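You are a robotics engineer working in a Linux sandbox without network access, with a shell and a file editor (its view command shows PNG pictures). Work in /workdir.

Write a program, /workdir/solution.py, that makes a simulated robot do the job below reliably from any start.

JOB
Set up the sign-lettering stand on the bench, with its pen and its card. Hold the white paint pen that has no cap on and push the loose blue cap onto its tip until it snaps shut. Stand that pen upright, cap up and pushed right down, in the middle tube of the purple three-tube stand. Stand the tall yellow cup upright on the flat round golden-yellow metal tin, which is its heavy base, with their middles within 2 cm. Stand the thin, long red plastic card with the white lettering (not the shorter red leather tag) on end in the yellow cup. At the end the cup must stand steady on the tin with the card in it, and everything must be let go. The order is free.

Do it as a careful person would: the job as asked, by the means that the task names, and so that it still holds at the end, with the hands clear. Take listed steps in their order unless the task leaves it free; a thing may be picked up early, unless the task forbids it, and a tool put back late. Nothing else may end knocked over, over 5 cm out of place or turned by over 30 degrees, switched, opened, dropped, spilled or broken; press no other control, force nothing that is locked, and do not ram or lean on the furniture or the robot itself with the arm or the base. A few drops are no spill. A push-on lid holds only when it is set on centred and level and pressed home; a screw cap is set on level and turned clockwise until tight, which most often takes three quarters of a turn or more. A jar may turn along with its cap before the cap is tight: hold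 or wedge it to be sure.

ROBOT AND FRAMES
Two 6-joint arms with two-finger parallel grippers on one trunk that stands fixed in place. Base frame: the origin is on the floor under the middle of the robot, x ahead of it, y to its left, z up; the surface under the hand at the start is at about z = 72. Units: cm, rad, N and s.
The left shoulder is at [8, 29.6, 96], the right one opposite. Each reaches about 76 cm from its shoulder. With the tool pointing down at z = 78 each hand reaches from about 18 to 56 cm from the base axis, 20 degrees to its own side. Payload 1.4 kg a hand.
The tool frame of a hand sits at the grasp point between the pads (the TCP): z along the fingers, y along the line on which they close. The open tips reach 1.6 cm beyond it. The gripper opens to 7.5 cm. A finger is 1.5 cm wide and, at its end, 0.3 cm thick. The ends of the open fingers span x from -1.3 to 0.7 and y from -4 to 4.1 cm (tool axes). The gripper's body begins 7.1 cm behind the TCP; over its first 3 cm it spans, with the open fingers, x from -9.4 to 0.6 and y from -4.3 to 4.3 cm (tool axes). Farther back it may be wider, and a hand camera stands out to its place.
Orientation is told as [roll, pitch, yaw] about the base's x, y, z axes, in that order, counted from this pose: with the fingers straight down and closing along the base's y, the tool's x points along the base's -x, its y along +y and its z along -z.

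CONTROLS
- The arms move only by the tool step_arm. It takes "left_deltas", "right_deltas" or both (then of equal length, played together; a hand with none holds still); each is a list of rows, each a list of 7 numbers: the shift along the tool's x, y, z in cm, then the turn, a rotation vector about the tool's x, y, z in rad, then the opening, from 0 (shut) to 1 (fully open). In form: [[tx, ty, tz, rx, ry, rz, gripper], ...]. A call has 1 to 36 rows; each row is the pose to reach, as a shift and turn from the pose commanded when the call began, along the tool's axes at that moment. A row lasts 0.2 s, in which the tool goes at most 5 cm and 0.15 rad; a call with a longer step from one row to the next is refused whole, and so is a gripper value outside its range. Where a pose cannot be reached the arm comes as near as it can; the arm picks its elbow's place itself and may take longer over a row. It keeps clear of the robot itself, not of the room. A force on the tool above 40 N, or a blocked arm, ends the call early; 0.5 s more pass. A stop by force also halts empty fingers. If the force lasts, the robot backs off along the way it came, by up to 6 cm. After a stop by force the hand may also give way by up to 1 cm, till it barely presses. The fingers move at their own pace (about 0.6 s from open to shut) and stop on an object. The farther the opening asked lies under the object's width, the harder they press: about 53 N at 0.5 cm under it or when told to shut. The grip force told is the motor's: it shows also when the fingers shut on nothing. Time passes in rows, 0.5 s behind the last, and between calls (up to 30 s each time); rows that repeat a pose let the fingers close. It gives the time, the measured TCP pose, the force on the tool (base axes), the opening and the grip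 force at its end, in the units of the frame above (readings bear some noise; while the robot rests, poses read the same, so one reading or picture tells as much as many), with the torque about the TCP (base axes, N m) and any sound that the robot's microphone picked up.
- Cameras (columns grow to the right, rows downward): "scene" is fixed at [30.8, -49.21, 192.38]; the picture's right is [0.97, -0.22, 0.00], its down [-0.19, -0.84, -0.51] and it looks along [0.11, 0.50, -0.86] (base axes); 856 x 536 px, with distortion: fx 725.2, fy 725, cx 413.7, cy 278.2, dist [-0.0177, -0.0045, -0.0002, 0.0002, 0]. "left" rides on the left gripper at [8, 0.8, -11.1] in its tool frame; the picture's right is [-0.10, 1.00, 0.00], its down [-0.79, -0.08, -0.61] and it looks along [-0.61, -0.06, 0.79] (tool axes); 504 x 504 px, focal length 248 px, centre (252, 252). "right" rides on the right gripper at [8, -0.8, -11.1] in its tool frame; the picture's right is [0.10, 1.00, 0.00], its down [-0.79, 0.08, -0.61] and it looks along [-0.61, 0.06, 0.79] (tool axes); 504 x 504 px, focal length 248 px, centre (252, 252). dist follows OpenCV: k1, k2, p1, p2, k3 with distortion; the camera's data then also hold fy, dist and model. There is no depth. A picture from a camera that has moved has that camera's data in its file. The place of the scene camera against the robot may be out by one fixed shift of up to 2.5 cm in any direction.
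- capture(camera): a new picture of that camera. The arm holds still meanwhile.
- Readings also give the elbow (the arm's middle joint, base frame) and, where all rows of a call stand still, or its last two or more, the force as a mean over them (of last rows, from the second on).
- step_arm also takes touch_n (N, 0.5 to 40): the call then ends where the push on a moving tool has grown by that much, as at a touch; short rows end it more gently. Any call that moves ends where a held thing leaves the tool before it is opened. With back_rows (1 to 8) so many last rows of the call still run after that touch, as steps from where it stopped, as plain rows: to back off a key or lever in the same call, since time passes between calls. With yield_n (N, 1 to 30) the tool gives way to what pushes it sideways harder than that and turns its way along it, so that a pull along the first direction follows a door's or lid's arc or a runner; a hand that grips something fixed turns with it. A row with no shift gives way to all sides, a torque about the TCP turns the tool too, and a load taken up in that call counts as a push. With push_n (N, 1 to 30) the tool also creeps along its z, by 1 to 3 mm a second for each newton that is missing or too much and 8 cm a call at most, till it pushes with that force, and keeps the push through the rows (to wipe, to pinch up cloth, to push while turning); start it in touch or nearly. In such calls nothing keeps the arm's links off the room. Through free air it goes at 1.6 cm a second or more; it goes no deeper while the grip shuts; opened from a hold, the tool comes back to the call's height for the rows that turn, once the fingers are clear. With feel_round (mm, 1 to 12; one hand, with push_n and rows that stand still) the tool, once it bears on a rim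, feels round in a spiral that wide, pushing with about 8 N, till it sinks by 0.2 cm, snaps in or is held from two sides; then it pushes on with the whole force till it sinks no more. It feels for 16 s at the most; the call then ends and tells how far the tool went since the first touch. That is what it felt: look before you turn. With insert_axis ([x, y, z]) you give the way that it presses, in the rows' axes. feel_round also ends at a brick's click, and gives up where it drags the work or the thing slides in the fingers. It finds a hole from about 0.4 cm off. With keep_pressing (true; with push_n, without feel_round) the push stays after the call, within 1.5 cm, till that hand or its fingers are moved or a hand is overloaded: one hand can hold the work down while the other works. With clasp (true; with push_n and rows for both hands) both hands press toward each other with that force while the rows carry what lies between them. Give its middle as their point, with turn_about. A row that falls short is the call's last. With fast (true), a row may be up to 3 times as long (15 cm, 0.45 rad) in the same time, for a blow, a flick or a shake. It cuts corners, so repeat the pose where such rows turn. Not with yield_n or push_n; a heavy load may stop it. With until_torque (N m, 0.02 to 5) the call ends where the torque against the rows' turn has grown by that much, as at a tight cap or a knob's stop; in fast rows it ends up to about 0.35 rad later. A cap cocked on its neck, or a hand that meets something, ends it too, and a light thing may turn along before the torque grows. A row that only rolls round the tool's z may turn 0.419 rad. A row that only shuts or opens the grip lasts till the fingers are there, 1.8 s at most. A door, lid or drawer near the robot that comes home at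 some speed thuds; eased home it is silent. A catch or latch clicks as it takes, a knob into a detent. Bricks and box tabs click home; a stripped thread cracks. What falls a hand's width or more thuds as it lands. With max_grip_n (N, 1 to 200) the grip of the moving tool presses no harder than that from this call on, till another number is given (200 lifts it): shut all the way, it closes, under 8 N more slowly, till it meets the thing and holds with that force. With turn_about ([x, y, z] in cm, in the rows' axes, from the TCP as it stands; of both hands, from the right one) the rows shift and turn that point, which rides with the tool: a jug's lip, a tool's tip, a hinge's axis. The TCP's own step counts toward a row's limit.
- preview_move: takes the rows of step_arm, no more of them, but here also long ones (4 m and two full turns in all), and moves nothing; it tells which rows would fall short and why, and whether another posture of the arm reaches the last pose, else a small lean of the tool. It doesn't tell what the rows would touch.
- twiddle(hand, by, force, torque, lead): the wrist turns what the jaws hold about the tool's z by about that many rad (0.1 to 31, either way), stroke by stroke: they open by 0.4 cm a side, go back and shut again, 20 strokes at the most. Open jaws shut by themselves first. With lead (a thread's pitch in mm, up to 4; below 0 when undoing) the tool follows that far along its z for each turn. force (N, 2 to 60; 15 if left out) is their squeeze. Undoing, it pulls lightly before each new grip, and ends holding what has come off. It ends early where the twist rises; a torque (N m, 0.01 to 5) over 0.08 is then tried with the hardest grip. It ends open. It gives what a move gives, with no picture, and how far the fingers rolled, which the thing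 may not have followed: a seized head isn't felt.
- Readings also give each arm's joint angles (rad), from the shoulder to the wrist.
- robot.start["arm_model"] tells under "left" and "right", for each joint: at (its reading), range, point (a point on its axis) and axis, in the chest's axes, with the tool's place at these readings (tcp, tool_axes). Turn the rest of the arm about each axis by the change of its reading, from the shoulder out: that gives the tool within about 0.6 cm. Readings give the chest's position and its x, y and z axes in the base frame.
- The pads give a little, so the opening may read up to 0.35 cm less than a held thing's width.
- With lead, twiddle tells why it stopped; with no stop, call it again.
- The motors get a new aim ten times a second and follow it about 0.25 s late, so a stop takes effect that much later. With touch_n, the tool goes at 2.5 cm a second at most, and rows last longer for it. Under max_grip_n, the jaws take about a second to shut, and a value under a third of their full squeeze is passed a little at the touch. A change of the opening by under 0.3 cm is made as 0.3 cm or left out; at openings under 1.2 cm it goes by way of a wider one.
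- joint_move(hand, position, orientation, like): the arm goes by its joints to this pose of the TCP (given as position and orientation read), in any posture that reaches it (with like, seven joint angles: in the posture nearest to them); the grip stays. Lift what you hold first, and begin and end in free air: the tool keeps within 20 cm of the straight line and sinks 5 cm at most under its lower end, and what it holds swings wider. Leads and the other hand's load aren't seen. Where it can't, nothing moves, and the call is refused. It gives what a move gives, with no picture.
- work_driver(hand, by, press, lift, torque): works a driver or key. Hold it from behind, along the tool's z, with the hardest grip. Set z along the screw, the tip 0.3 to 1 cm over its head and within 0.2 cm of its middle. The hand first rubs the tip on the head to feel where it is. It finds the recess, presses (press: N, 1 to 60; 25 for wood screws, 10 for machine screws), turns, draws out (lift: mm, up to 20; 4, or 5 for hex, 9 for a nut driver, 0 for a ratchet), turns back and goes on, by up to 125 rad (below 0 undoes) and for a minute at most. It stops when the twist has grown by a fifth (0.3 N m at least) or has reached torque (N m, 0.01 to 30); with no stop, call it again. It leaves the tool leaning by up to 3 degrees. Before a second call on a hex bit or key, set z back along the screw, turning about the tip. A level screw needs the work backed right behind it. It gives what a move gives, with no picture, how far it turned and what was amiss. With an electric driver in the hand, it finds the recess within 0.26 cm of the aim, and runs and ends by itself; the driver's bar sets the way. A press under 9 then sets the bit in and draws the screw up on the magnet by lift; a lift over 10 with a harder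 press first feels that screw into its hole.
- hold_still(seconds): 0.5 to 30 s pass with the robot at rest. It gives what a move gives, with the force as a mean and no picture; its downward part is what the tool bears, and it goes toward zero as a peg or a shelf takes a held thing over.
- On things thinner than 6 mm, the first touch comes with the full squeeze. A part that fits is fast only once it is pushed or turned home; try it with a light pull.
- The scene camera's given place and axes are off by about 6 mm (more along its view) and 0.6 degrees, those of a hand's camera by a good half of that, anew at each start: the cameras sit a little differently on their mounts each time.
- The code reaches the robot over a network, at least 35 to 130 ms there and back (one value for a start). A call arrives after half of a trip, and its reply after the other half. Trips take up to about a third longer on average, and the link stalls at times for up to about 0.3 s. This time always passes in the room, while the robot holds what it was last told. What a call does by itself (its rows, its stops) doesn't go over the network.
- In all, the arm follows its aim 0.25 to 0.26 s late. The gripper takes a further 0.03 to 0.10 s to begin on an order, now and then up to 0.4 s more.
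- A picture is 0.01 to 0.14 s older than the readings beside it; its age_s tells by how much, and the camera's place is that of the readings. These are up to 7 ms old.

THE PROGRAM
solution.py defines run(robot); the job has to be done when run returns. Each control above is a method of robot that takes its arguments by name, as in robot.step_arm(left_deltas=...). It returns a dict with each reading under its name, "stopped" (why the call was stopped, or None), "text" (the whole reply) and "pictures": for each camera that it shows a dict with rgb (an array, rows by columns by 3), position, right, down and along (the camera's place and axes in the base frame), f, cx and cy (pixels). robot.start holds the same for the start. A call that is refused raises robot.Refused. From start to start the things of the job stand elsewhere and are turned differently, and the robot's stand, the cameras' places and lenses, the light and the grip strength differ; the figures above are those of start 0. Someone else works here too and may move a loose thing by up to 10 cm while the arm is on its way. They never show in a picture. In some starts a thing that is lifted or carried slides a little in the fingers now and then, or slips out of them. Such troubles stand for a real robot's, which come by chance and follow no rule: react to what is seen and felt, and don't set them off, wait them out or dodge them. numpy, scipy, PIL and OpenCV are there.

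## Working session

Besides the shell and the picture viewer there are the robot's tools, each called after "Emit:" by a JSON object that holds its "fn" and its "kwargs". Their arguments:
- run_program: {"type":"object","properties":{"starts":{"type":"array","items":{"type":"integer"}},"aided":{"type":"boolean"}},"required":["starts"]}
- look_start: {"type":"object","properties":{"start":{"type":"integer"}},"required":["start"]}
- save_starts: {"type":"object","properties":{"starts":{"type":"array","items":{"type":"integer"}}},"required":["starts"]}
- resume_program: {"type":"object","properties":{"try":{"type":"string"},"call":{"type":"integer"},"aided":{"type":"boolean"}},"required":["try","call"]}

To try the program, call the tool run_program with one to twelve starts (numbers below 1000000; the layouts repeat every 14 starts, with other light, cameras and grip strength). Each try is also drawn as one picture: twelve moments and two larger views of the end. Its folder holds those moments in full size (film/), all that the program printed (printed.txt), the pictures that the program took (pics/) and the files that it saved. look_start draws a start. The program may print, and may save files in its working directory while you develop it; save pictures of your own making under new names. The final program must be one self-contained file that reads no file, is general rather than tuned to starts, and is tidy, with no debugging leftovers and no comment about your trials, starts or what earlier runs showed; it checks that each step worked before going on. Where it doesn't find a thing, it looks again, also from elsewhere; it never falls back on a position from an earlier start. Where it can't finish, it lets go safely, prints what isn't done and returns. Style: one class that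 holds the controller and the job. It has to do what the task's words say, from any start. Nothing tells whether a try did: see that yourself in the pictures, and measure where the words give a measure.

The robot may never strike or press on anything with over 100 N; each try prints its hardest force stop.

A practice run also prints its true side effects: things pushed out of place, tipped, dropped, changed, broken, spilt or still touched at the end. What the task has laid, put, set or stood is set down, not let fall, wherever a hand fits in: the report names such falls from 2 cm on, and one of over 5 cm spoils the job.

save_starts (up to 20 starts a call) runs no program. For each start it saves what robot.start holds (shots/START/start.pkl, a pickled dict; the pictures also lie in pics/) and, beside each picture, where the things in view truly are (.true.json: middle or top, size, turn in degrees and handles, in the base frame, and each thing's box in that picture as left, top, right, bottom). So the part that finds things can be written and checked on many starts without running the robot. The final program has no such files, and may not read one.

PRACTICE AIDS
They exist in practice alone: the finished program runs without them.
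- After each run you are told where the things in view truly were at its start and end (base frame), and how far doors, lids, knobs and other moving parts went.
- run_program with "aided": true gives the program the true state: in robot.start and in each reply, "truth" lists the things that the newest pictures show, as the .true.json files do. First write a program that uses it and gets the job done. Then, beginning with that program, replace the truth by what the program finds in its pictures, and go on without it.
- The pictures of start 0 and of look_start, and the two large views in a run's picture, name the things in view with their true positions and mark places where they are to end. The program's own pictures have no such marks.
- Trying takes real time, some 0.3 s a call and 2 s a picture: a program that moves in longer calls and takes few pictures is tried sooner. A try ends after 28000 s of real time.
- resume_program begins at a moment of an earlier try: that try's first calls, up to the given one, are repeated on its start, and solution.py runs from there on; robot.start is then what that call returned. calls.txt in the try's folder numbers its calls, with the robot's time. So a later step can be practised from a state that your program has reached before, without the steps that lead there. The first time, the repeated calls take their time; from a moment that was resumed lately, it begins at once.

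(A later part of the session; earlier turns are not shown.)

```bash
cd /workdir; cat dev/p2.py
```

```text
class SignStand:
    """The controller of both arms and the job. A step that goes wrong raises RuntimeError and is begun again."""

    def __init__(self, robot):
        self.robot = robot
        self.finger, self.fixed = gripper_parts()
        self.things = list(catalogue().values())
        self.stand, self.tin, self.cup, self.card, self.pen, self.cap = self.things
        self.cov = np.zeros((66, 66))
        for index, thing in enumerate(self.things):
            thing.span = slice(30 + 6 * index, 36 + 6 * index)
        self.hands = self.left, self.right = self.make_hand("left", 1, 0), self.make_hand("right", -1, 15)
        self.heard, self.view, self.capped, self.card_in = "", None, False, False

    # ---------------------------------------------------------------- the arms' state

    def make_hand(self, name, side, first):
        """A hand's error is made of six joint offsets, the six joints' play and a shift."""
        start = self.robot.start
        picture, reading = start["pictures"][name], self.reading(name, start)
        arm = arm_model(start["arm_model"][name], np.array(start["chest position"]))
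        angles = inverse(arm, reading)[0][0]
        body = picture["rgb"][440:500, 215:290].mean((0, 1))
        hand = Record(name=name, side=side, arm=arm, angles=angles, aim=angles, error=np.zeros(15), load=None,
                      span=slice(first, first + 15), width=start[f"{name}_width"], opening=FULL_OPENING,
                      gain=(np.array([0.97, 1, 1.05]) * body[1] / body).astype(np.float32),
                      nominal_mount=inv(reading) @ self.camera_pose(picture))
        hand.mount = self.calibrate(hand, develop(picture, hand.gain))
        spread = np.diag(np.r_[JOINT_OFFSET, JOINT_PLAY, [0.6] * 3])
        spread[12:, :6] = -forward(arm, angles)[1][:3] * JOINT_OFFSET
        self.cov[hand.span, hand.span] = spread @ spread.T
        return hand

    @staticmethod
    def reading(name, reply):
        axes = Rotation.from_euler("xyz", reply[f"{name}_orientation"]).as_matrix()
        return pose(reply[f"{name}_position"], axes) @ turn(Y, 180)

    @staticmethod
    def camera_pose(picture):
        axes = np.c_[picture["right"], picture["down"], picture["along"]]
        return pose(picture["position"], Rotation.from_matrix(axes).as_matrix())

    @staticmethod
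    def calibrate(hand, view):
        """Finds where the camera really sits from the outline of the open fingers."""
        share = (np.arange(6) + 0.5)[:, None, None] / 6
        prior = np.diag(np.repeat([0.35, 0.005], 3) ** -2.0)
        frame = nominal = inv(hand.nominal_mount)
        for reach in (14, 10, 6, 4, 3, 2):
            weight, pull = prior.copy(), -prior @ twist(nominal, frame)
            for side in (1, -1):
                corners = apply(frame, (FINGER + Y * hand.width / 2) * [1, side, 1])
                points = (corners[:-1] * share + corners[1:] * (1 - share)).reshape(-1, 3)
                sides = np.tile(np.diff(project(view, corners), axis=0), (6, 1))
                normals = sides[:, ::-1] * [-side, side] / norm(sides, axis=1)[:, None]
                pixels = project(view, points)
                offsets, found = find_edges(view, pixels, normals, np.full(len(points), "dark"), reach)
                trust = found * (pixels[:, 1] < 292) * np.minimum(norm(sides, axis=1) / 9, 4) / (1 + (4 * offsets / reach) ** 2)
                slopes = edge_slopes(view, points, normals, frame[:3, 3])
                weight += slopes.T @ (slopes * trust[:, None])
                pull += slopes.T @ (trust * offsets)
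            frame = nudge(frame, np.linalg.solve(weight, pull))
        return inv(frame)

    def follow(self, hand, reading):
        """Takes a new reading in. What was known of the joints' play fades as they move."""
        angles = inverse(hand.arm, reading)[0][0]
        moved = np.abs(angles - hand.angles).sum()
        kept = np.exp(-moved / 0.6) * (0.9 if moved > 0.012 else 1)
        offsets = np.arange(6) + hand.span.start
        play = offsets + 6
        hand.angles = angles
        hand.error[6:12] *= kept
        self.cov[play] *= kept
        self.cov[:, play] *= kept
        self.cov[play, play] += JOINT_PLAY ** 2 * (1 - kept ** 2)
        self.cov[offsets, offsets] += 0.002 ** 2 * moved

    @staticmethod
    def kinematics(hand, angles):
        frame, jacobian = forward(hand.arm, angles + hand.error[:6] + hand.error[6:12])
        return pose(hand.error[12:]) @ frame, jacobian

    def tool(self, hand):
        """Where the tool truly is."""
        return self.kinematics(hand, hand.angles)[0]

    @staticmethod
    def solve(hand, frames):
        """The joint readings that bring the tool to these true poses, and their margin to the arm's limits."""
        angles, stretch = inverse(hand.arm, pose(-hand.error[12:]) @ frames)
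        angles -= hand.error[:6] + hand.error[6:12]
        margins = np.c_[angles - hand.arm.limits[:, 0], hand.arm.limits[:, 1] - angles, np.sin(angles[:, 4]) - 0.2]
        return angles, np.minimum(margins.min(1) - 0.02, stretch)

    def other(self, hand):
        return self.right if hand is self.left else self.left

    def where(self, thing):
        return thing.pose if thing.holder is None else self.tool(thing.holder) @ thing.pose

    def hand_bodies(self, hand, tool, width):
        """The four pieces of the fingers and then the fixed parts, each with its pose."""
        fingers = [tool @ np.diag([1, side, 1, 1]) @ pose(Y * width / 2) for side in (1, -1)]
        return list(product(fingers, self.finger)) + [(tool, part) for part in self.fixed]

    def bodies(self, skip):
        """The convex bodies of all hands and known things but these."""
        skip = [id(item) for item in skip]
        found = [(self.where(thing), part) for thing in self.things for part in thing.parts
                 if thing.pose is not None and id(thing) not in skip]
        for hand in self.hands:
            if id(hand) not in skip:
                found += self.hand_bodies(hand, self.tool(hand), hand.width)
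        return found

    # ---------------------------------------------------------------- seeing

    def settle_at(self, thing, frame, holder, freedom):
        """Gives a thing a new pose, in the holder's axes if it has one, and says how far it may stray from it."""
        thing.pose, thing.holder, thing.freedom, thing.doubt = frame, holder, np.diag(np.array(freedom, float)), 0
        if holder is not None:
            thing.freedom[:3, 3:] = np.cross(np.diag(freedom[3:]), frame[:3, 3] - PADS).T
        self.loosen(thing)

    def loosen(self, thing):
        self.cov[thing.span] = self.cov[:, thing.span] = 0
        self.cov[thing.span, thing.span] = thing.freedom @ thing.freedom.T

    def relate(self, hand, thing):
        """The thing's pose in this hand's camera, and how that depends on the filter's state."""
        world, slopes = self.where(thing), np.zeros((6, len(self.cov)))
        slopes[:, thing.span] = np.kron(np.eye(2), world[:3, :3] @ thing.pose[:3, :3].T)
        for mover, sign in ((thing.holder, 1), (hand, -1)):
            if mover is not None:
                tool, jacobian = self.kinematics(mover, mover.angles)
                carry = np.eye(6)
                carry[:3, 3:] = np.cross(world[:3, 3] - tool[:3, 3], np.eye(3))
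                slopes[:, mover.span] += sign * carry @ np.c_[jacobian, jacobian, np.eye(6, 3)]
        camera = inv(self.tool(hand) @ hand.mount)
        return camera @ world, np.kron(np.eye(2), camera[:3, :3]) @ slopes

    def fit(self, view, thing, guess, reaches):
        """Fits a thing's outline to the picture, beginning at a guess of its pose."""
        start, slopes = self.relate(view.hand, Record(**{**vars(thing), **vars(guess)}))
        free = slopes[:, thing.span] @ guess.freedom
        prior = inv(slopes @ self.cov @ slopes.T + free @ free.T + 1e-5 * np.eye(6))
        match, frame = Record(guess=guess), start
        for reach in reaches:
            points, normals, colours = outline(view, thing, frame)
            own = [part.planes @ inv(frame) + [0, 0, 0, 0.05] for part in thing.parts]
            shown = in_sight(view, points, view.screens + own) & in_sight(view, 3 * points, view.camouflage)
            if thing.holder is view.hand:  # blue turns black in the shade between the fingers
                shown &= (colours != "blue") | (apply(view.hand.mount, points)[:, 2] > 0.2)
            if shown.sum() < 14 or norm(frame[:3, 3]) > 55:
                return NO_MATCH
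            points, normals, colours = points[shown], normals[shown], colours[shown]
            offsets, found = find_edges(view, project(view, points), normals, colours, reach)
            rows = edge_slopes(view, points, normals, frame[:3, 3])
            if thing.round:
                rows[:, 3:] -= np.outer(rows[:, 3:] @ frame[:3, 2], frame[:3, 2])
            trust = found * np.where(colours == "white", 0.35, 1) / (1 + (3 * offsets / reach) ** 2) / (0.12 + found.sum() / 200)
            match.frame, match.share, match.rows, match.offsets, match.trust = frame, shown.mean(), rows, offsets, trust
            match.points, match.colours, match.normals = points, colours, normals
            match.good = found * (np.abs(offsets) < max(1.3, reach - 1))
            step = np.linalg.solve(prior + rows.T @ (rows * trust[:, None]),
                                   rows.T @ (trust * offsets) - prior @ twist(start, frame))
            frame = nudge(frame, step)
        along = match.normals @ np.linalg.eigh(match.normals.T @ match.normals)[1]
        side = 2 * np.abs(along).argmax(1) + (along.sum(1) > 0)
        groups = [side == index for index in range(4)] + [match.colours == colour for colour in set(match.colours)]
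        weakest = min((match.good[group].sum() + 2) / (group.sum() + 2) for group in groups)
        match.quality = 0.7 * match.good.mean() + 0.3 * weakest + 0.15 * (match.colours == "white").mean()
        return match

    def guesses(self, view, thing):
        """Poses worth trying for a thing that isn't where it was thought to be."""
        if thing.holder is not None:
            return [Record(pose=pose(PADS) @ turn(Y, angle) @ pose(-PADS) @ thing.pose @ pose(slide * Z), freedom=thing.freedom)
                    for angle in (-40, -25, -12, 0, 12, 25, 40) for slide in (-1.5, -0.7, 0, 0.7, 1.5)]
        camera, found = self.tool(view.hand) @ view.hand.mount, []
        if thing.round and thing.support is not None and thing.support.pose is not None:
            seated = thing.support.pose @ pose((thing.support.seat - thing.foot) * Z)
            shifts = grid((-1.5, 0, 1.5), (-1.5, 0, 1.5), [0]).T if thing is self.cup else [np.zeros(3)]
            found += [Record(pose=pose(shift) @ seated, freedom=np.diag(self.leeway(thing))) for shift in shifts]
        for rest, (middle, area) in product(thing.rests, blobs(view, thing.colour)):
            ray = camera[:3, :3] @ np.r_[(middle - view.centre) / view.focal, 1]
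            depth = (BENCH + apply(rest, thing.mark)[2] - camera[2, 3]) / min(ray[2], -0.05)
            place = camera[:3, 3] + depth * ray
            if depth * norm(ray) > 48 or not thing.patch[0] < area * (depth / view.focal) ** 2 / norm(ray) < thing.patch[1]:
                continue
            if thing.pose is not None and norm((place - thing.pose[:3, 3])[:2]) > 16 + 8 * thing.doubt:
                continue
            yaws = [0] if thing.round and rest[2, 2] > 0.9 else np.arange(0, 360 if thing.mark.any() else 180, 10)
            for frame in turn(Z, yaws) @ rest:
                frame[:3, 3] = place - frame[:3, :3] @ thing.mark
                found.append(Record(pose=frame, freedom=np.diag(ON_BENCH)))
        return found

    @staticmethod
    def leeway(thing):
        """How far a thing that has been stood on or in its support may stray."""
        return (0.5, 0.5, 0.3, 0.15, 0.15, 0.3) if thing.support.rim > thing.support.seat else (1.5, 1.5, 0.1, 0.01, 0.01, 0)

    def possible(self, thing, frame):
        """Whether a thing can be at this pose without reaching into the tin."""
        if thing is self.tin or thing.holder is not None or self.tin.pose is None:
            return True
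        points = apply(inv(self.tin.pose) @ frame, np.vstack([part.cover for part in thing.parts]))
        return not ((norm(points[:, :2], axis=1) < 3) & (points[:, 2] < 0)).any()

    def sight(self, view, thing, sought):
        """Looks for one thing in a picture and tells whether it was seen. Doubt grows if its place is plainly empty."""
        camera = self.tool(view.hand) @ view.hand.mount
        fingers, others = self.hand_bodies(view.hand, self.tool(view.hand), view.hand.width)[:4], self.bodies([thing, view.hand])

        def screens(bodies, margin):
            return [part.planes @ inv(frame) @ camera - [0, 0, 0, margin] for frame, part in bodies]

        view.screens = screens(fingers, 0.06) + screens(others, 0.3)
        view.camouflage = screens([body for body in others if body[1].colour == thing.colour == "yellow"], 0.3)
        sought = sought or thing.pose is None
        least_quality, least_share = (0.6, 0.15) if thing.holder else (0.72 if sought else 0.82, 0.3)
        near = NO_MATCH
        if thing.pose is not None:
            known = Record(pose=thing.pose, freedom=thing.freedom)
            near = self.fit(view, thing, known, (4, 3, 2, 2))
            if near.share < least_share and thing.holder:
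                return False
            wide = near if near.quality > 0.9 else self.fit(view, thing, known, (18, 12, 8, 5, 3, 2, 2))
            for match in (wide, near) if wide.quality > near.quality + 0.08 else (near, wide):
                if match.quality > least_quality and match.share > least_share and self.fuse(view, thing, match):
                    return True
        missing = near.share > 0.5 and near.quality < 0.35
        if not sought and not missing:
            return False
        rough = sorted((self.fit(view, thing, guess, (10, 5)) for guess in self.guesses(view, thing)), key=lambda m: -m.quality)
        fine = [self.fit(view, thing, match.guess, (10, 8, 5, 4, 3, 2, 2)) for match in rough[:5] if match.quality > 0.25]
        for match in sorted(fine, key=lambda m: -m.quality * min(m.share, 0.8)):
            if match.quality > least_quality + 0.04 and match.share > 1.8 * least_share and self.possible(thing, camera @ match.frame):
                before = thing.pose, thing.freedom
                thing.pose, thing.freedom = match.guess.pose, match.guess.freedom
                self.loosen(thing)
                if self.fuse(view, thing, match):
                    return True
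                thing.pose, thing.freedom = before
        if near.share > least_share and near.good.mean() > 0.6:
            return self.fuse(view, thing, near)
        thing.doubt = max(thing.doubt, int(missing))
        return False

    def fuse(self, view, thing, match):
        """Takes a fitted pose into the filter. One that is far from what was known means that the thing has moved."""
        system = np.c_[np.ones(len(match.rows)), match.rows, match.offsets] * np.sqrt(match.trust)[:, None]
        system = np.linalg.qr(np.vstack([system, np.eye(1, 8) / 0.3]), mode="r")[1:7]  # edges may all lie a bit out or in
        root, measured = system[:, 1:7], system[:, 7]
        floor = root @ np.c_[np.diag(np.repeat([0.02, 0.004], 3)), np.r_[0.008 * match.frame[:3, 3], 0, 0, 0]]
        noise = np.eye(6) + floor @ floor.T

        def compare():
            frame, slopes = self.relate(view.hand, thing)
            gap = twist(match.frame, frame)
            if thing.round:
                gap[3:] = swing(match.frame[:3, 2], frame[:3, 2])
            return measured - root @ gap, root @ slopes

        surprise, slopes = compare()
        own = slopes[:, thing.span] @ thing.freedom
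        expected = slopes @ self.cov @ slopes.T + noise
        match.misfit = surprise @ np.linalg.solve(expected, surprise)
        if surprise @ np.linalg.solve(expected + own @ own.T, surprise) > 50:
            return False
        if match.misfit > 25:
            self.loosen(thing)
        total = np.zeros(len(self.cov))
        for _ in range(3):
            surprise, slopes = compare()
            gain = np.linalg.solve(slopes @ self.cov @ slopes.T + noise, slopes @ self.cov).T
            step = gain @ (surprise + slopes @ total) - total
            total += step
            for hand in self.hands:
                hand.error += step[hand.span]
            for each in self.things:
                if each.pose is not None:
                    each.pose = nudge(each.pose, step[each.span])
        self.cov -= gain @ slopes @ self.cov
        self.cov = (self.cov + self.cov.T) / 2
        thing.doubt = 0
        return True

    def look(self, hand, *wanted):
        """Takes a picture, updates what it shows and tells whether all the wanted things were seen."""
        reply = self.robot.capture(camera=hand.name)
        self.heard += reply["text"]
        picture = reply["pictures"][hand.name]
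        self.follow(hand, self.camera_pose(picture) @ inv(hand.nominal_mount))
        return self.study(hand, picture, wanted)

    def study(self, hand, picture, wanted):
        self.view = develop(picture, hand.gain)
        self.view.hand, complete = hand, True
        for thing in self.things:
            sought = any(thing is each for each in wanted)
            complete &= self.sight(self.view, thing, sought) or not sought
        return complete

    # ---------------------------------------------------------------- moving

    def drive(self, paths, **options):
        """Plays rows of joint angles, given as (hand, rows) with rows of equal length. Returns why it stopped, if it did."""
        for first in range(0, len(paths[0][1]), 24):
            for hand, path in paths:
                origin = inv(forward(hand.arm, hand.aim)[0])
                steps = [twist(np.eye(4), origin @ forward(hand.arm, row)[0]) for row in path[first:first + 24]]
                options[f"{hand.name}_deltas"] = [[*map(float, step), hand.opening / FULL_OPENING] for step in steps]
            reply = self.robot.step_arm(**options)
            for hand, path in paths:
                hand.aim = path[first:first + 24][-1]
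            self.note(reply)
            if reply["stopped"]:
                for hand, _ in paths:
                    hand.aim = hand.angles
            for hand in self.hands:
                if hand.load is not None and hand.width < max(hand.held_width - 0.4, hand.held_width / 2):
                    self.lose(hand)
            if reply["stopped"]:
                return reply["stopped"]
        return None

    def note(self, reply):
        self.heard += reply["text"]
        for hand in self.hands:
            hand.width = reply[f"{hand.name}_width"]
            self.follow(hand, self.reading(hand.name, reply))

    def path(self, hand, route, pace):
        """Rows of joint angles through these poses, straight where the arm allows it; None if one is out of reach."""
        rows, start = [hand.angles], self.tool(hand)
        for end in route:
            gap = twist(start, end)
            count = 1 + int(1.5 * max(norm(gap[:3]) / pace, norm(gap[3:]) / 0.1))
            share = np.linspace(0, 1, count + 1)[1:]
            angles, margin = self.solve(hand, np.array([nudge(start, gap * s * s * (3 - 2 * s)) for s in share]))
            if margin[-1] < -0.015:
                return None
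            if margin.min() < -0.015 or np.abs(np.diff(np.vstack([rows[-1], angles]), axis=0)).max() > 0.25:
                change = angles[-1] - rows[-1]
                share = np.linspace(0, 1, 2 + int(1.5 * np.abs(change) @ np.maximum(np.array([60, 55, 50, 25, 22, 5]) / pace, 10)))[1:]
                angles = rows[-1] + np.outer(share * share * (3 - 2 * share), change)
            rows += list(angles)
            start = end
        return np.array(rows[1:])

    def play(self, hand, rows):
        """Plays a path with as much lead as the joints' friction takes away."""
        previous, lead, aims = hand.angles, np.clip(hand.aim - hand.angles, -FRICTION_LAG, FRICTION_LAG), []
        extra = hand.aim - hand.angles - lead
        count = int(np.abs(extra).sum() / 0.04)
        aims += [hand.aim - extra * (index + 1) / (count + 1) for index in range(count)]
        for row in rows:
            lead = np.clip(lead + 4 * (row - previous), -FRICTION_LAG, FRICTION_LAG)
            aims.append(row + lead)
            previous = row
        stopped = self.drive([(hand, aims + aims[-1:])])
        if stopped:
            raise RuntimeError(f"the {hand.name} arm was stopped: {stopped}")

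    def move(self, hand, goal, pace=1.5, within=None):
        """Goes straight to a pose, and if asked to corrects what friction leaves over."""
        rows = self.path(hand, [goal], pace)
        if rows is None:
            raise RuntimeError("a pose is out of reach")
        self.play(hand, rows)
        if within:
            self.trim(hand, rows[-1], within)

    def trim(self, hand, angles, within):
        point = np.zeros(3) if hand.load is None else hand.load.pose[:3, 3]
        for _ in range(6):
            if norm(apply(self.kinematics(hand, angles)[0], point) - apply(self.tool(hand), point)) < within:
                return
            error, lead = angles - hand.angles, hand.aim - hand.angles
            needed = np.sign(error) * np.clip(lead * np.sign(error), 0.7 * FRICTION_LAG, 3 * FRICTION_LAG)
            if self.drive([(hand, [np.where(np.abs(error) > 0.0015, angles + needed, hand.aim)] * 2)]):
                return

    def clearance(self, hand, frames, width, obstacles):
        """For each pose, the least distance of the hand and its load from the obstacles, and of the hand's body
        from the bench. The back of the bench, beyond the stand, is taken to be full of other things."""
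        own = [apply(frame, part.cover) for frame, part in self.hand_bodies(hand, np.eye(4), width)]
        load = [apply(hand.load.pose, part.cover) for part in hand.load.parts] if hand.load else []
        points = np.array([apply(frame, np.vstack(own + load)) for frame in frames])
        room = np.where(points[..., 2] < BENCH - 0.6, -1.0, 5.0)
        body = slice(sum(map(len, own[:4])), sum(map(len, own)))
        clutter = 0 if self.stand.pose is None else 8 * ramp(points[:, body, 0] - self.stand.pose[0, 3], 5, 10)
        room[:, body] = np.minimum(points[:, body, 2] - BENCH - clutter, 5)
        for frame, part in obstacles:
            corners = apply(frame, part.corners)
            near = ((points > corners.min(0) - 3) & (points < corners.max(0) + 3)).all(2)
            if near.any():
                planes = part.planes @ inv(frame)
                room[near] = np.minimum(room[near], (points[near] @ planes[:, :3].T + planes[:, 3]).max(1))
        return room.min(1)

    def travel(self, hand, goal):
        """Goes to a pose by the lowest way that keeps clear of the things and the other hand."""
        start, obstacles = self.tool(hand), self.bodies([hand, hand.load])
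        gap, width = twist(start, goal), max(hand.width, hand.opening)
        ends, end_room = np.array([start[:3, 3], goal[:3, 3]]), self.clearance(hand, [start, goal], width, obstacles)
        least = 0 if hand.load or norm(gap[:2]) < 6 else max(0, BENCH + 11 - ends[:, 2].min())
        best, pace = (np.inf, None), 1.6 if hand.load else 3
        for lift, pull in sorted(product((0, 2, 5, 9, 14), (0, 4, 8, 12, 16)), key=lambda way: 2 * way[0] + way[1]):
            route = [start] + [pose(-pull * X) @ nudge(start, gap * share) for share in (0.2, 0.8) if pull] + [goal]
            route = [pose(max(0, ends[:, 2].min() + least + lift - frame[2, 3]) * Z) @ frame for frame in route] + [goal]
            route = [frame for frame, before in zip(route, [start] + route) if norm(frame - before) > 0.01]
            rows = self.path(hand, route or [goal], pace)
            if rows is None:
                continue
            frames = self.kinematics(hand, rows)[0]
            room, away = self.clearance(hand, frames, width, obstacles), norm(frames[:, None, :2, 3] - ends[:, :2], axis=2)
            shortfall = (np.maximum(np.minimum((end_room - 0.3 + 0.35 * away).min(1), 1.8) - room, 0) ** 2).sum()
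            if shortfall < best[0] and (room > np.minimum((end_room - 0.5 + away).min(1), 0.2)).all():
                best = shortfall, rows
            if best[0] < 0.05:
                break
        if best[1] is None:
            raise RuntimeError(f"the {hand.name} hand has no clear way")
        self.play(hand, best[1])

    def choose(self, options, cost, skip=(), width=None):
        """The index of the best of several ways to do something. Each (hand, poses) must be in reach and clear."""
        obstacles = self.bodies([*skip, *self.hands, *(hand.load for hand in self.hands)])
        for hand, frames in options:
            angles, margin = self.solve(hand, frames)
            twisted = 0.3 * (angles[:, 5] ** 2 + (angles[:, 4] - np.pi / 2) ** 2)
            cost = cost + np.where(margin > 0.01, 5 * ramp(margin, 0.3, 0) ** 2 + twisted, np.inf) / len(options)
        best, lowest = None, np.inf
        for index in np.argsort(cost)[:400]:
            if cost[index] >= lowest:
                break
            room = min(self.clearance(hand, [frames[index]], width or hand.width, obstacles)[0] for hand, frames in options)
            total = cost[index] + 10 * ramp(room, 3, 0) ** 2
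            if room > 0.3 and total < lowest:
                best, lowest = index, total
        return best

    def grip(self, hand, opening, squeeze=None):
        hand.opening = float(np.clip(opening, 0, FULL_OPENING))
        self.drive([(hand, [hand.aim] * 3)], **({"max_grip_n": squeeze} if squeeze else {}))

    def relax(self, *hands):
        """Takes away whatever the hands press with."""
        count = 2 + int(max(np.abs(hand.aim - hand.angles).sum() for hand in hands) / 0.05)
        self.drive([(hand, np.linspace(hand.aim, hand.angles, count + 1)[1:]) for hand in hands])
```

```bash
cd /workdir; head -c 29000 dev/p3.py
```

```text
    # ---------------------------------------------------------------- finding things

    def make_way(self, hand, place):
        """Takes the other hand aside if it is near the place where this one is to work."""
        other = self.other(hand)
        tool = self.tool(other)
        if other.side * (tool[1, 3] - place[1]) > 22:
            return
        if other.load is None:
            self.park(other, place[1] + 26 * other.side)
            return
        x, z, yaw = grid((36, 41, 46), (6, 10, 15), range(-90, 91, 30))
        aside = pose(np.c_[x, np.full(len(x), place[1] + 24 * other.side), BENCH + z]) @ turn(Z, yaw) @ pose(axes=tool[:3, :3])
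        best = self.choose([(other, aside)], z / 5 + np.abs(yaw) / 30 + np.abs(x - tool[0, 3]) / 10)
        if best is None:
            raise RuntimeError(f"the {other.name} hand can't make way")
        self.travel(other, aside[best])

    def park(self, hand, y=0.0):
        self.travel(hand, hand_pose([33, hand.side * max(26, hand.side * y), BENCH + 24], 0, 15))

    def inspect(self, hand, place, distance, slant=20):
        """Brings a hand's camera over a place, if it can."""
        yaw, tilt = grid(range(-120, 121, 15), (0, 10, 20, 30, 45))
        frames = hand_pose(place, yaw, tilt) @ pose([-1.5, 0, -distance])
        best = self.choose([(hand, frames)], np.abs(tilt - slant) / 8)
        if best is not None:
            self.make_way(hand, frames[best, :3, 3])
            self.travel(hand, frames[best])
        return best is not None

    def nearest_first(self, place):
        return sorted(self.hands, key=lambda hand: 30 * (hand.load is not None) - hand.side * place[1])

    def find(self, thing):
        """Looks for a thing where it was last known, and then all over the bench."""
        places = list(grid((46, 56, 36), (-16, 16, 0, -32, 32), [BENCH]).T)
        if thing.pose is not None:
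            last = thing.pose[:3, 3].copy()
            places = [last] + sorted(places, key=lambda place: norm(place - last))
        for place in places:
            hand = next((hand for hand in self.nearest_first(place) if self.inspect(hand, place, 16)), None)
            if hand is not None and self.look(hand, thing):
                return
            thing.doubt += 1
        raise RuntimeError(f"the {thing.name} is not to be found")

    def locate(self, thing):
        if thing.pose is None or thing.doubt:
            self.find(thing)

    def survey(self):
        for hand in self.hands:
            self.study(hand, self.robot.start["pictures"][hand.name], ())
        for hand, y in ((self.left, 26), (self.right, -24), (self.right, -6), (self.left, 12)):
            if self.inspect(hand, [49, y, BENCH], 17):
                self.look(hand)
        for thing in self.things:
            self.locate(thing)

    # ---------------------------------------------------------------- handling things

    def upright(self, thing):
        return self.where(thing)[2, 2] > 0.9

    def grips(self, hand, thing):
        """Poses of the tool for picking a thing up, and what speaks against each."""
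        if self.upright(thing):
            yaw, tilt = grid(range(-120, 121, 10), range(10, 46, 4))
            return hand_pose(apply(thing.pose, thing.handle * Z), yaw, tilt) @ pose(0.3 * X), ((tilt - 29) / 8) ** 2
        way, tilt = grid((1, -1), range(-10, 46, 5))
        along = {"card": -2.0 * way, "cup": 2.5, "cap": 1.3,
                 "pen": CAP_SEAT + 0.7 if self.capped and hand is self.left else -0.6}[thing.name] + 0 * way
        places = apply(thing.pose, np.outer(along, Z))
        places[:, 2] = BENCH + 0.55 * np.abs(np.sin(np.radians(tilt))) + 2 * (thing is self.cup)
        cost = np.where(way * along < 0, ((tilt - 22) / 14) ** 2, 6 + (tilt / 8) ** 2)
        return hand_pose(places, heading(thing.pose[:3, 2]) + 90 - 90 * way, tilt) @ pose([-0.11, 0, -1.63]), cost

    def plan_grip(self, hand, thing):
        """The best grip as a pose in the thing's axes; None if there is none."""
        frames, cost = self.grips(hand, thing)
        if self.upright(thing) and thing.support is not None:  # the same grip has to do at the support
            start, end = (each.pose[:3, 3] - hand.arm.point[0] for each in (thing, thing.support))
            there = pose(apply(thing.support.pose, (thing.support.rim + 2 - thing.foot) * Z))
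            carried = there @ turn(Z, heading(end) - heading(start)) @ pose(-thing.pose[:3, 3]) @ frames
            cost = cost + 20 * ramp(self.solve(hand, carried)[1], 0.12, 0)
        best = self.choose([(hand, frames), (hand, frames @ pose(-7 * Z))], cost, [thing], min(thing.width + 2, FULL_OPENING))
        return None if best is None else inv(thing.pose) @ frames[best]

    def close_in(self, hand, thing, grasp, distances):
        """Goes toward a grip in steps, looking before each and after the last. False if the thing has gone elsewhere."""
        goal = self.where(thing) @ grasp
        for distance in (*distances, None):
            if not self.look(hand, thing):
                return False
            change, goal = twist(goal, self.where(thing) @ grasp), self.where(thing) @ grasp
            if norm(change[:3]) > (0.7 if distance is None else 2.5) or norm(change[3:]) > 0.2:
                return False
            if distance is not None:
                self.move(hand, goal @ pose(-distance * Z), within=0.15)
        return True

    def take(self, hand, thing):
        """Picks a thing up. False if this hand can't get at it."""
        self.lay_down(hand)
        for _ in range(4):
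            self.locate(thing)
            grasp = self.plan_grip(hand, thing)
            if grasp is None:
                return False
            self.make_way(hand, thing.pose[:3, 3])
            self.grip(hand, thing.width + 2)
            self.travel(hand, thing.pose @ grasp @ pose(-7 * Z))
            if self.close_in(hand, thing, grasp, (4, 0.7)):
                self.move(hand, pose(-0.2 * Z * (not self.upright(thing))) @ thing.pose @ grasp, pace=0.4)
                if self.grasp(hand, thing, thing.width):
                    self.move(hand, pose(1.5 * Z) @ self.tool(hand), pace=0.8)
                    self.look(hand, thing)
                    return True
            self.back_off(hand, 4)
            thing.doubt = 0 if self.look(hand, thing) else 1
        raise RuntimeError(f"the {thing.name} couldn't be picked up")

    def fetch(self, hand, thing):
        """Gets a thing into this hand. If it is out of reach, the other hand brings it nearer."""
        other = self.other(hand)
        if thing.holder is None and not self.take(hand, thing):
            self.take(other, thing)
        if thing.holder is other:
            self.lay_down(other)
            self.take(hand, thing)
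        if thing.holder is not hand:
            raise RuntimeError(f"the {thing.name} can't be gripped")

    def grasp(self, hand, thing, width):
        """Shuts the fingers on a thing, which centres it between them. They open again if the width is wrong."""
        opening = hand.opening
        self.grip(hand, 0, 25 if thing is self.card and width > 1 else 200)
        if not max(width - 0.4, 0.06) < hand.width < width + 0.25:
            self.grip(hand, opening)
            return False
        frame = inv(self.tool(hand)) @ self.where(thing)
        if thing.round:
            straighten = swing(frame[:3, 2], frame[:3, 2] * [1, 0, 1])
        else:
            frame = frame @ turn(X, 180 * (apply(inv(frame), PADS)[2] < 0))  # the end that is held counts as the top
            across = frame[:3, np.abs(frame[1, :2]).argmax()]
            straighten = swing(across, Y * np.sign(across[1]))
        self.settle_at(thing, nudge(frame, np.r_[0, -frame[1, 3], 0, straighten]), hand, IN_HAND)
        hand.load, hand.held_width = thing, hand.width
        return True

    def lose(self, hand):
        thing, hand.load = hand.load, None
        if thing.holder is hand:
            self.settle_at(thing, pose([*self.where(thing)[:2, 3], BENCH]) @ thing.rests[-1], None, ON_BENCH)
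            thing.doubt = 1
        raise RuntimeError(f"the {thing.name} has slipped out of the {hand.name} hand")

    def back_off(self, hand, distance):
        """Draws the fingers back along themselves, as far as the arm allows."""
        frames = self.tool(hand) @ pose(np.outer(np.linspace(0, -distance, 8), Z))
        self.move(hand, frames[np.cumprod(self.solve(hand, frames)[1] > -0.01)[1:].sum()], pace=0.8)

    def release(self, hand):
        """Opens the fingers a little and draws them off the load."""
        hand.load = None
        self.grip(hand, hand.width + (1.0 if hand.width < 1 else 1.6))
        self.back_off(hand, 6.5)

    def lay_down(self, hand):
        """Sets the load, if there is one, on a free spot in front of the stand, where both hands reach."""
        thing = hand.load
        if thing is None:
            return
        rest = thing.rests[0] if self.upright(thing) else thing.rests[-1]
        rolls = [0] if rest[2, 2] > 0.9 else range(0, 360, 30 if thing.round else 90)
        x, y, yaw, slant, roll = grid((-12, -8, -4), range(-15, 16, 3), range(0, 360, 15), (0, -15, 15, -30, 30), rolls)
        frames = pose(np.c_[self.stand.pose[0, 3] + x, y, BENCH + 0 * x]) @ turn(Z, yaw) @ turn(Y, slant) @ rest @ turn(Z, roll)
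        frames[:, 2, 3] = BENCH - (frames[:, 2, :3] @ np.vstack([part.cover for part in thing.parts]).T).min(1)
        cost = np.abs(slant) + ((y + 3 * hand.side) / 6) ** 2 + (frames[:, 0, 3] - 44) ** 2 / 30 - 2 * frames[:, :2, 2].sum(1)
        tools = frames @ inv(thing.pose)
        best = self.choose([(hand, tools), (hand, tools @ pose(-6 * Z))], cost)
        if best is None:
            raise RuntimeError(f"there is no place for the {thing.name}")
        self.make_way(hand, frames[best, :3, 3])
        self.travel(hand, pose(1.5 * Z) @ tools[best])
        self.look(hand, thing)
        self.move(hand, pose(-0.2 * Z) @ frames[best] @ inv(thing.pose), pace=0.4)
        self.relax(hand)
        self.settle_at(thing, pose([*self.where(thing)[:2, 3], BENCH]) @ turn(Z, yaw[best]) @ rest, None, ON_BENCH)
        self.release(hand)
        thing.doubt = 0 if self.look(hand, thing) else 1

    @staticmethod
    def above(thing, height, yaw):
        """The tool's pose that has its load upright, with the foot this high over the middle of the support."""
        return pose(thing.support.pose[:3, 3] + (height - thing.foot) * Z) @ turn(Z, yaw) @ inv(thing.pose)

    def offset(self, thing):
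        """Where a thing's foot is, from the middle of its support."""
        return apply(self.where(thing), thing.foot * Z) - thing.support.pose[:3, 3]

    def plan_put(self, thing):
        """The best turn of a held thing for standing it on its support; None if there is none."""
        self.locate(thing.support)
        yaws = np.arange(0, 360, 8)
        ways = [(thing.holder, self.above(thing, height, yaws)) for height in (thing.support.seat + 1, thing.support.rim + 2)]
        best = self.choose(ways, np.zeros(len(yaws)), [thing.support])
        return None if best is None else yaws[best]

    def put(self, thing, sink):
        """Stands a held thing on its support, aiming so much lower than the seat."""
        hand, support = thing.holder, thing.support
        yaw, place = self.plan_put(thing), support.pose[:3, 3]
        if yaw is None:
            self.lay_down(hand)
            raise RuntimeError(f"the {thing.name} can't be brought to the {support.name} in this grip")
        self.make_way(hand, place)
        self.travel(hand, self.above(thing, support.rim + 2, yaw))
        if not self.look(hand, support, thing) and not self.look(self.other(hand), support):
            support.doubt = 1
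        for _ in range(5):
            if support.doubt or norm(support.pose[:3, 3] - place) > 2:
                raise RuntimeError(f"the {support.name} isn't where it was")
            if self.offset(thing)[2] < support.rim + 1.2 and norm(self.offset(thing)[:2]) < support.tolerance:
                break
            self.move(hand, self.above(thing, support.rim + 0.6, yaw), pace=0.8, within=0.6 * support.tolerance)
            self.look(hand, support, thing)
        if support.rim > support.seat:
            self.move(hand, self.above(thing, support.rim - 1.5, yaw), pace=0.3)
            if self.offset(thing)[2] > support.rim - 0.8:
                raise RuntimeError(f"the {thing.name} has caught on the rim of the {support.name}")
        self.move(hand, self.above(thing, support.seat - sink, yaw), pace=0.5)
        self.relax(hand)
        self.settle_at(thing, self.above(thing, support.seat, yaw) @ thing.pose, None, self.leeway(thing))
        self.release(hand)

    def meet(self, giver, end, takes, stiff=False):
        """Holds the giver's load out with this end (+1 or -1) toward the other hand, and brings that one near.
        Of the other hand's poses in the load's axes, the one that was chosen is returned."""
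        thing, taker = giver.load, self.other(giver)
        in_the_way = self.hand_bodies(giver, self.tool(giver), giver.width)
        room = np.min([self.clearance(taker, pose(100 * Z) @ self.where(thing) @ pose(back * end * Z) @ takes, taker.width,
                                      [(pose(100 * Z) @ frame, part) for frame, part in in_the_way]) for back in (0, 3, 7)], 0)
        unfit = 3 * np.abs((thing.pose @ takes)[:, 1, 1]) * stiff + 10 * ramp(room, 1.5, 0)
        x, y, z, yaw, rise, roll = grid((42, 47), (-10, 0, 10), (13, 18, 24), range(0, 360, 15), (-20, 0, 20, 40), range(0, 360, 15))
        offers = pose(np.c_[x, y, BENCH + z]) @ turn(Z, yaw) @ turn(Y, end * (90 - rise)) @ turn(Z, roll) @ pose(-4 * end * Z)
        offer, index = grid(np.flatnonzero(self.solve(giver, offers @ inv(thing.pose))[1] > 0.05), np.argsort(unfit)[:10]).astype(int)
        offers = offers[offer]
        gives, joins, waits = offers @ inv(thing.pose), offers @ takes[index], offers @ pose(7 * end * Z) @ takes[index]
        cost = z[offer] / 5 + unfit[index]
        if stiff:
            cost += 10 * np.max([strain(hand.arm, self.solve(hand, frames)[0], offers[:, :3, 3], offers[:, :3, 2]) ** 2 @ STIFFNESS
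                                 for hand, frames in ((giver, gives), (taker, joins))], 0)
        best = self.choose([(giver, gives), (taker, joins), (taker, waits)], cost)
        if best is None:
            raise RuntimeError("the hands can't meet")
        self.make_way(giver, gives[best, :3, 3])
        self.travel(giver, gives[best])
        self.look(giver, thing)
        self.travel(taker, self.where(thing) @ pose(7 * end * Z) @ takes[index[best]])
        return takes[index[best]]

    def pass_card(self):
        """The other hand takes the card by the faces of its free end."""
        giver, taker = self.card.holder, self.other(self.card.holder)
        self.lay_down(taker)
        self.grip(taker, 2.3)
        grasp = self.meet(giver, -1, turn(X, 180) @ hand_pose(self.card.handle * Z, np.array([90, 270]), 33) @ pose(-0.3 * X))
        if self.close_in(taker, self.card, grasp, (3.5, 2)):
            self.move(taker, self.where(self.card) @ grasp, pace=0.5, within=0.15)
            if self.grasp(taker, self.card, 0.3):
                self.release(giver)
                self.look(taker, self.card)
                return
        self.back_off(taker, 6)
        raise RuntimeError("the card couldn't be handed over")

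    # ---------------------------------------------------------------- capping

    def cap_offset(self):
        """The middle of the cap's mouth in the pen's axes."""
        return apply(inv(self.where(self.pen)) @ self.where(self.cap), -CAP_END * Z)

    def mated(self):
        """Whether the hands hold the cap on the pen or just before its tip."""
        return self.left.load is self.cap and self.right.load is self.pen and norm(self.cap_offset() - PEN_NECK * Z) < 3

    def cap_pose(self, mouth, lean=np.zeros(3)):
        """The left tool's pose that has the cap's mouth at this place in the pen's axes, leaning by this rotation."""
        pen = self.where(self.pen)
        axes = pen[:3, :3].T @ self.where(self.cap)[:3, :3]
        return pen @ pose(mouth, rot(lean) @ rot(swing(axes[:, 2], Z)) @ axes) @ pose(CAP_END * Z) @ inv(self.cap.pose)

    def bear(self, stages):
        """Has the cap press on the pen. A stage is the joint angles of both arms and a force in the pen's axes."""
        pen, rows = self.where(self.pen), [[hand.aim] for hand in self.hands]
        for *postures, force in stages:
            for hand, angles, aims in zip(self.hands, postures, rows):
                aim = angles + strain(hand.arm, angles, apply(pen, PEN_NECK * Z), hand.side * pen[:3, :3] @ force)
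                aims += list(np.linspace(aims[-1], aim, 7)[1:])
        self.drive([(hand, aims[1:] + aims[-1:]) for hand, aims in zip(self.hands, rows)])

    def hook_on(self, direction):
        """Hooks the cap's rim over the pen's neck at a slant, draws it to the middle and straightens it."""
        side = rot(np.radians(direction) * Z) @ X
        lean = np.radians(13) * np.cross(side, Z)
        if self.solve(self.left, self.cap_pose(PEN_TIP * Z, lean))[1][0] < 0.05:
            return False
        for height, tolerance in ((PEN_TIP + 2, 0.6), (PEN_TIP + 0.4, 0.2), (PEN_NECK + 0.45, 0.13)):
            mouth = height * Z - 0.18 * side
            for _ in range(4):
                self.move(self.left, self.cap_pose(mouth, lean), pace=0.6, within=0.8 * tolerance)
                self.look(self.left, self.pen, self.cap)
                if height > PEN_TIP:
                    self.look(self.right, self.pen, self.cap)
                if norm((self.cap_offset() - mouth) * [1, 1, 0.4]) < tolerance:
                    break
        self.bear([(self.solve(self.left, self.cap_pose((PEN_NECK - depth) * Z - 0.18 * slant * side, slant * lean))[0][0],
                    self.right.angles, draw * side - 2.7 * Z)
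                   for depth, slant, draw in ((0.05, 1, 0), (0.15, 1, 2.5), (0.55, 0, 2), (1.05, 0, 0))])
        self.look(self.left, self.pen, self.cap)
        return self.cap_offset()[2] < PEN_NECK - 1

    def press_home(self):
        """Pushes harder step by step until the cap snaps, and tries it with a light pull."""
        for force in (6, 9, 11, 13, 16, 20):
            if "snap" not in self.heard:
                self.bear([(self.left.angles, self.right.angles, -force * Z)])
        self.bear([(self.left.angles, self.right.angles, 3 * Z)])
        self.relax(*self.hands)
        self.look(self.left, self.pen, self.cap)
        return "snap" in self.heard and self.cap_offset()[2] < PEN_SHOULDER + 0.8

    def part_hands(self):
        self.relax(*self.hands)
        self.move(self.left, self.cap_pose((PEN_TIP + 3) * Z), pace=0.5)
        self.heard = ""

    # ---------------------------------------------------------------- the job

    def cap_pen(self):
        if self.mated():
            self.part_hands()
        for _ in range(2):
            self.fetch(self.left, self.cap)
            self.fetch(self.right, self.pen)
        self.meet(self.right, 1, pose(CAP_SEAT * Z) @ turn(Z, np.arange(0, 360, 10)) @ inv(self.cap.pose), stiff=True)
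        self.look(self.left, self.pen, self.cap)
        self.look(self.right, self.pen, self.cap)
        self.heard, offer = "", self.tool(self.right)
        for direction in (0, 180, 90, 270, 45, 225):
            if self.hook_on(direction) and self.press_home():
                break
            self.part_hands()
            self.move(self.right, offer)
        else:
            raise RuntimeError("the cap won't go on")
        self.capped, self.left.load, self.pen.parts = True, self.pen, [self.pen.parts[0], cap_body(CAP_SEAT)]
        self.pen.mark, self.pen.patch = 4.6 * Z, (2, 14)
        self.settle_at(self.pen, self.cap.pose @ pose(-CAP_SEAT * Z), self.left, IN_HAND)
        self.things = [thing for thing in self.things if thing is not self.cap]
        self.release(self.right)
        self.look(self.right, self.pen)
        self.look(self.left, self.pen)

    def stand_pen(self):
        self.fetch(self.left, self.pen)
        self.put(self.pen, sink=1.2)
        self.confirm(self.left, self.pen)

    def stand_cup(self):
        if self.cup.holder is None and not any(self.take(hand, self.cup) for hand in self.hands):
            raise RuntimeError("the cup can't be gripped")
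        hand = self.cup.holder
        self.put(self.cup, sink=0.3)
        self.confirm(hand, self.cup)

    def stand_card(self):
        if self.card.holder is None and not any(self.take(hand, self.card) for hand in self.hands):
            raise RuntimeError("the card can't be gripped")
        for _ in range(2):
            if self.card.holder.held_width > 1 or self.plan_put(self.card) is None:
                self.pass_card()
        self.put(self.card, sink=0)
        self.card_in = self.red_in_cup()
        self.card.doubt = int(not self.card_in)

    def confirm(self, hand, thing):
        """Sees where a thing has come to stand, from elsewhere if need be."""
        if not self.look(hand, thing, thing.support):
            self.find(thing)

    def red_in_cup(self):
        """Looks down into the cup for the card."""
        x, y = grid(np.arange(-2.8, 2.9, 0.1), np.arange(-2.8, 2.9, 0.1))
        mouth = np.c_[x, y, np.full(len(x), self.cup.rim)][np.hypot(x, y) < 2.8]
        for hand in self.nearest_first(self.cup.pose[:3, 3]):
            if self.inspect(hand, apply(self.cup.pose, self.cup.rim * Z), 9, slant=0) and self.look(hand, self.cup):
                pixels = project(self.view, apply(self.relate(hand, self.cup)[0], mouth))
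                if sample(self.view.like["red"], pixels[None]).mean() > 0.01:
                    return True
        return False

    def in_place(self, thing):
        if thing.pose is None or thing.support.pose is None or thing.holder or not self.upright(thing):
            return False
        gap = self.offset(thing) - thing.support.seat * Z
        return not thing.doubt and norm(gap[:2]) < 1.2 and gap[2] < 0.6

    def undone(self):
        """The steps that are left, each with what is wrong while it is."""
        steps = [(self.capped, self.cap_pen, "the cap is not on the pen"),
                 (self.in_place(self.pen), self.stand_pen, "the pen does not stand in the middle tube"),
                 (self.in_place(self.cup), self.stand_cup, "the cup does not stand on the tin"),
                 (self.card_in, self.stand_card, "the card is not in the cup")]
        return [(step, fault) for done, step, fault in steps if not done]

    def recover(self):
        """After a mishap: stops pressing, and takes each hand away from what it is close to."""
        self.relax(*self.hands)
        for hand in () if self.mated() else self.hands:
            if self.clearance(hand, [self.tool(hand)], hand.width, self.bodies([hand, hand.load]))[0] < 1:
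                if hand.load is None:
                    self.back_off(hand, 4)
                else:
                    self.move(hand, pose(3 * Z) @ self.tool(hand), pace=0.8)

    def attempt(self, step, *arguments):
        try:
            step(*arguments)
            return True
        except (RuntimeError, self.robot.Refused) as trouble:
            print(f"{step.__name__}: {trouble}")
            return False

    def run(self):
        self.attempt(self.survey)
        for _ in range(14):
            steps = self.undone()
            if not steps:
                break
            if not self.attempt(steps[0][0]):
                self.attempt(self.recover)
        for hand in self.hands:
            self.attempt(self.lay_down, hand)
            self.attempt(self.park, hand)
        faults = [fault for _, fault in self.undone()]
        print("Not done: " + "; ".join(faults) if faults else "The sign-lettering stand is set up.")


def run(robot):
    SignStand(robot).run()
```

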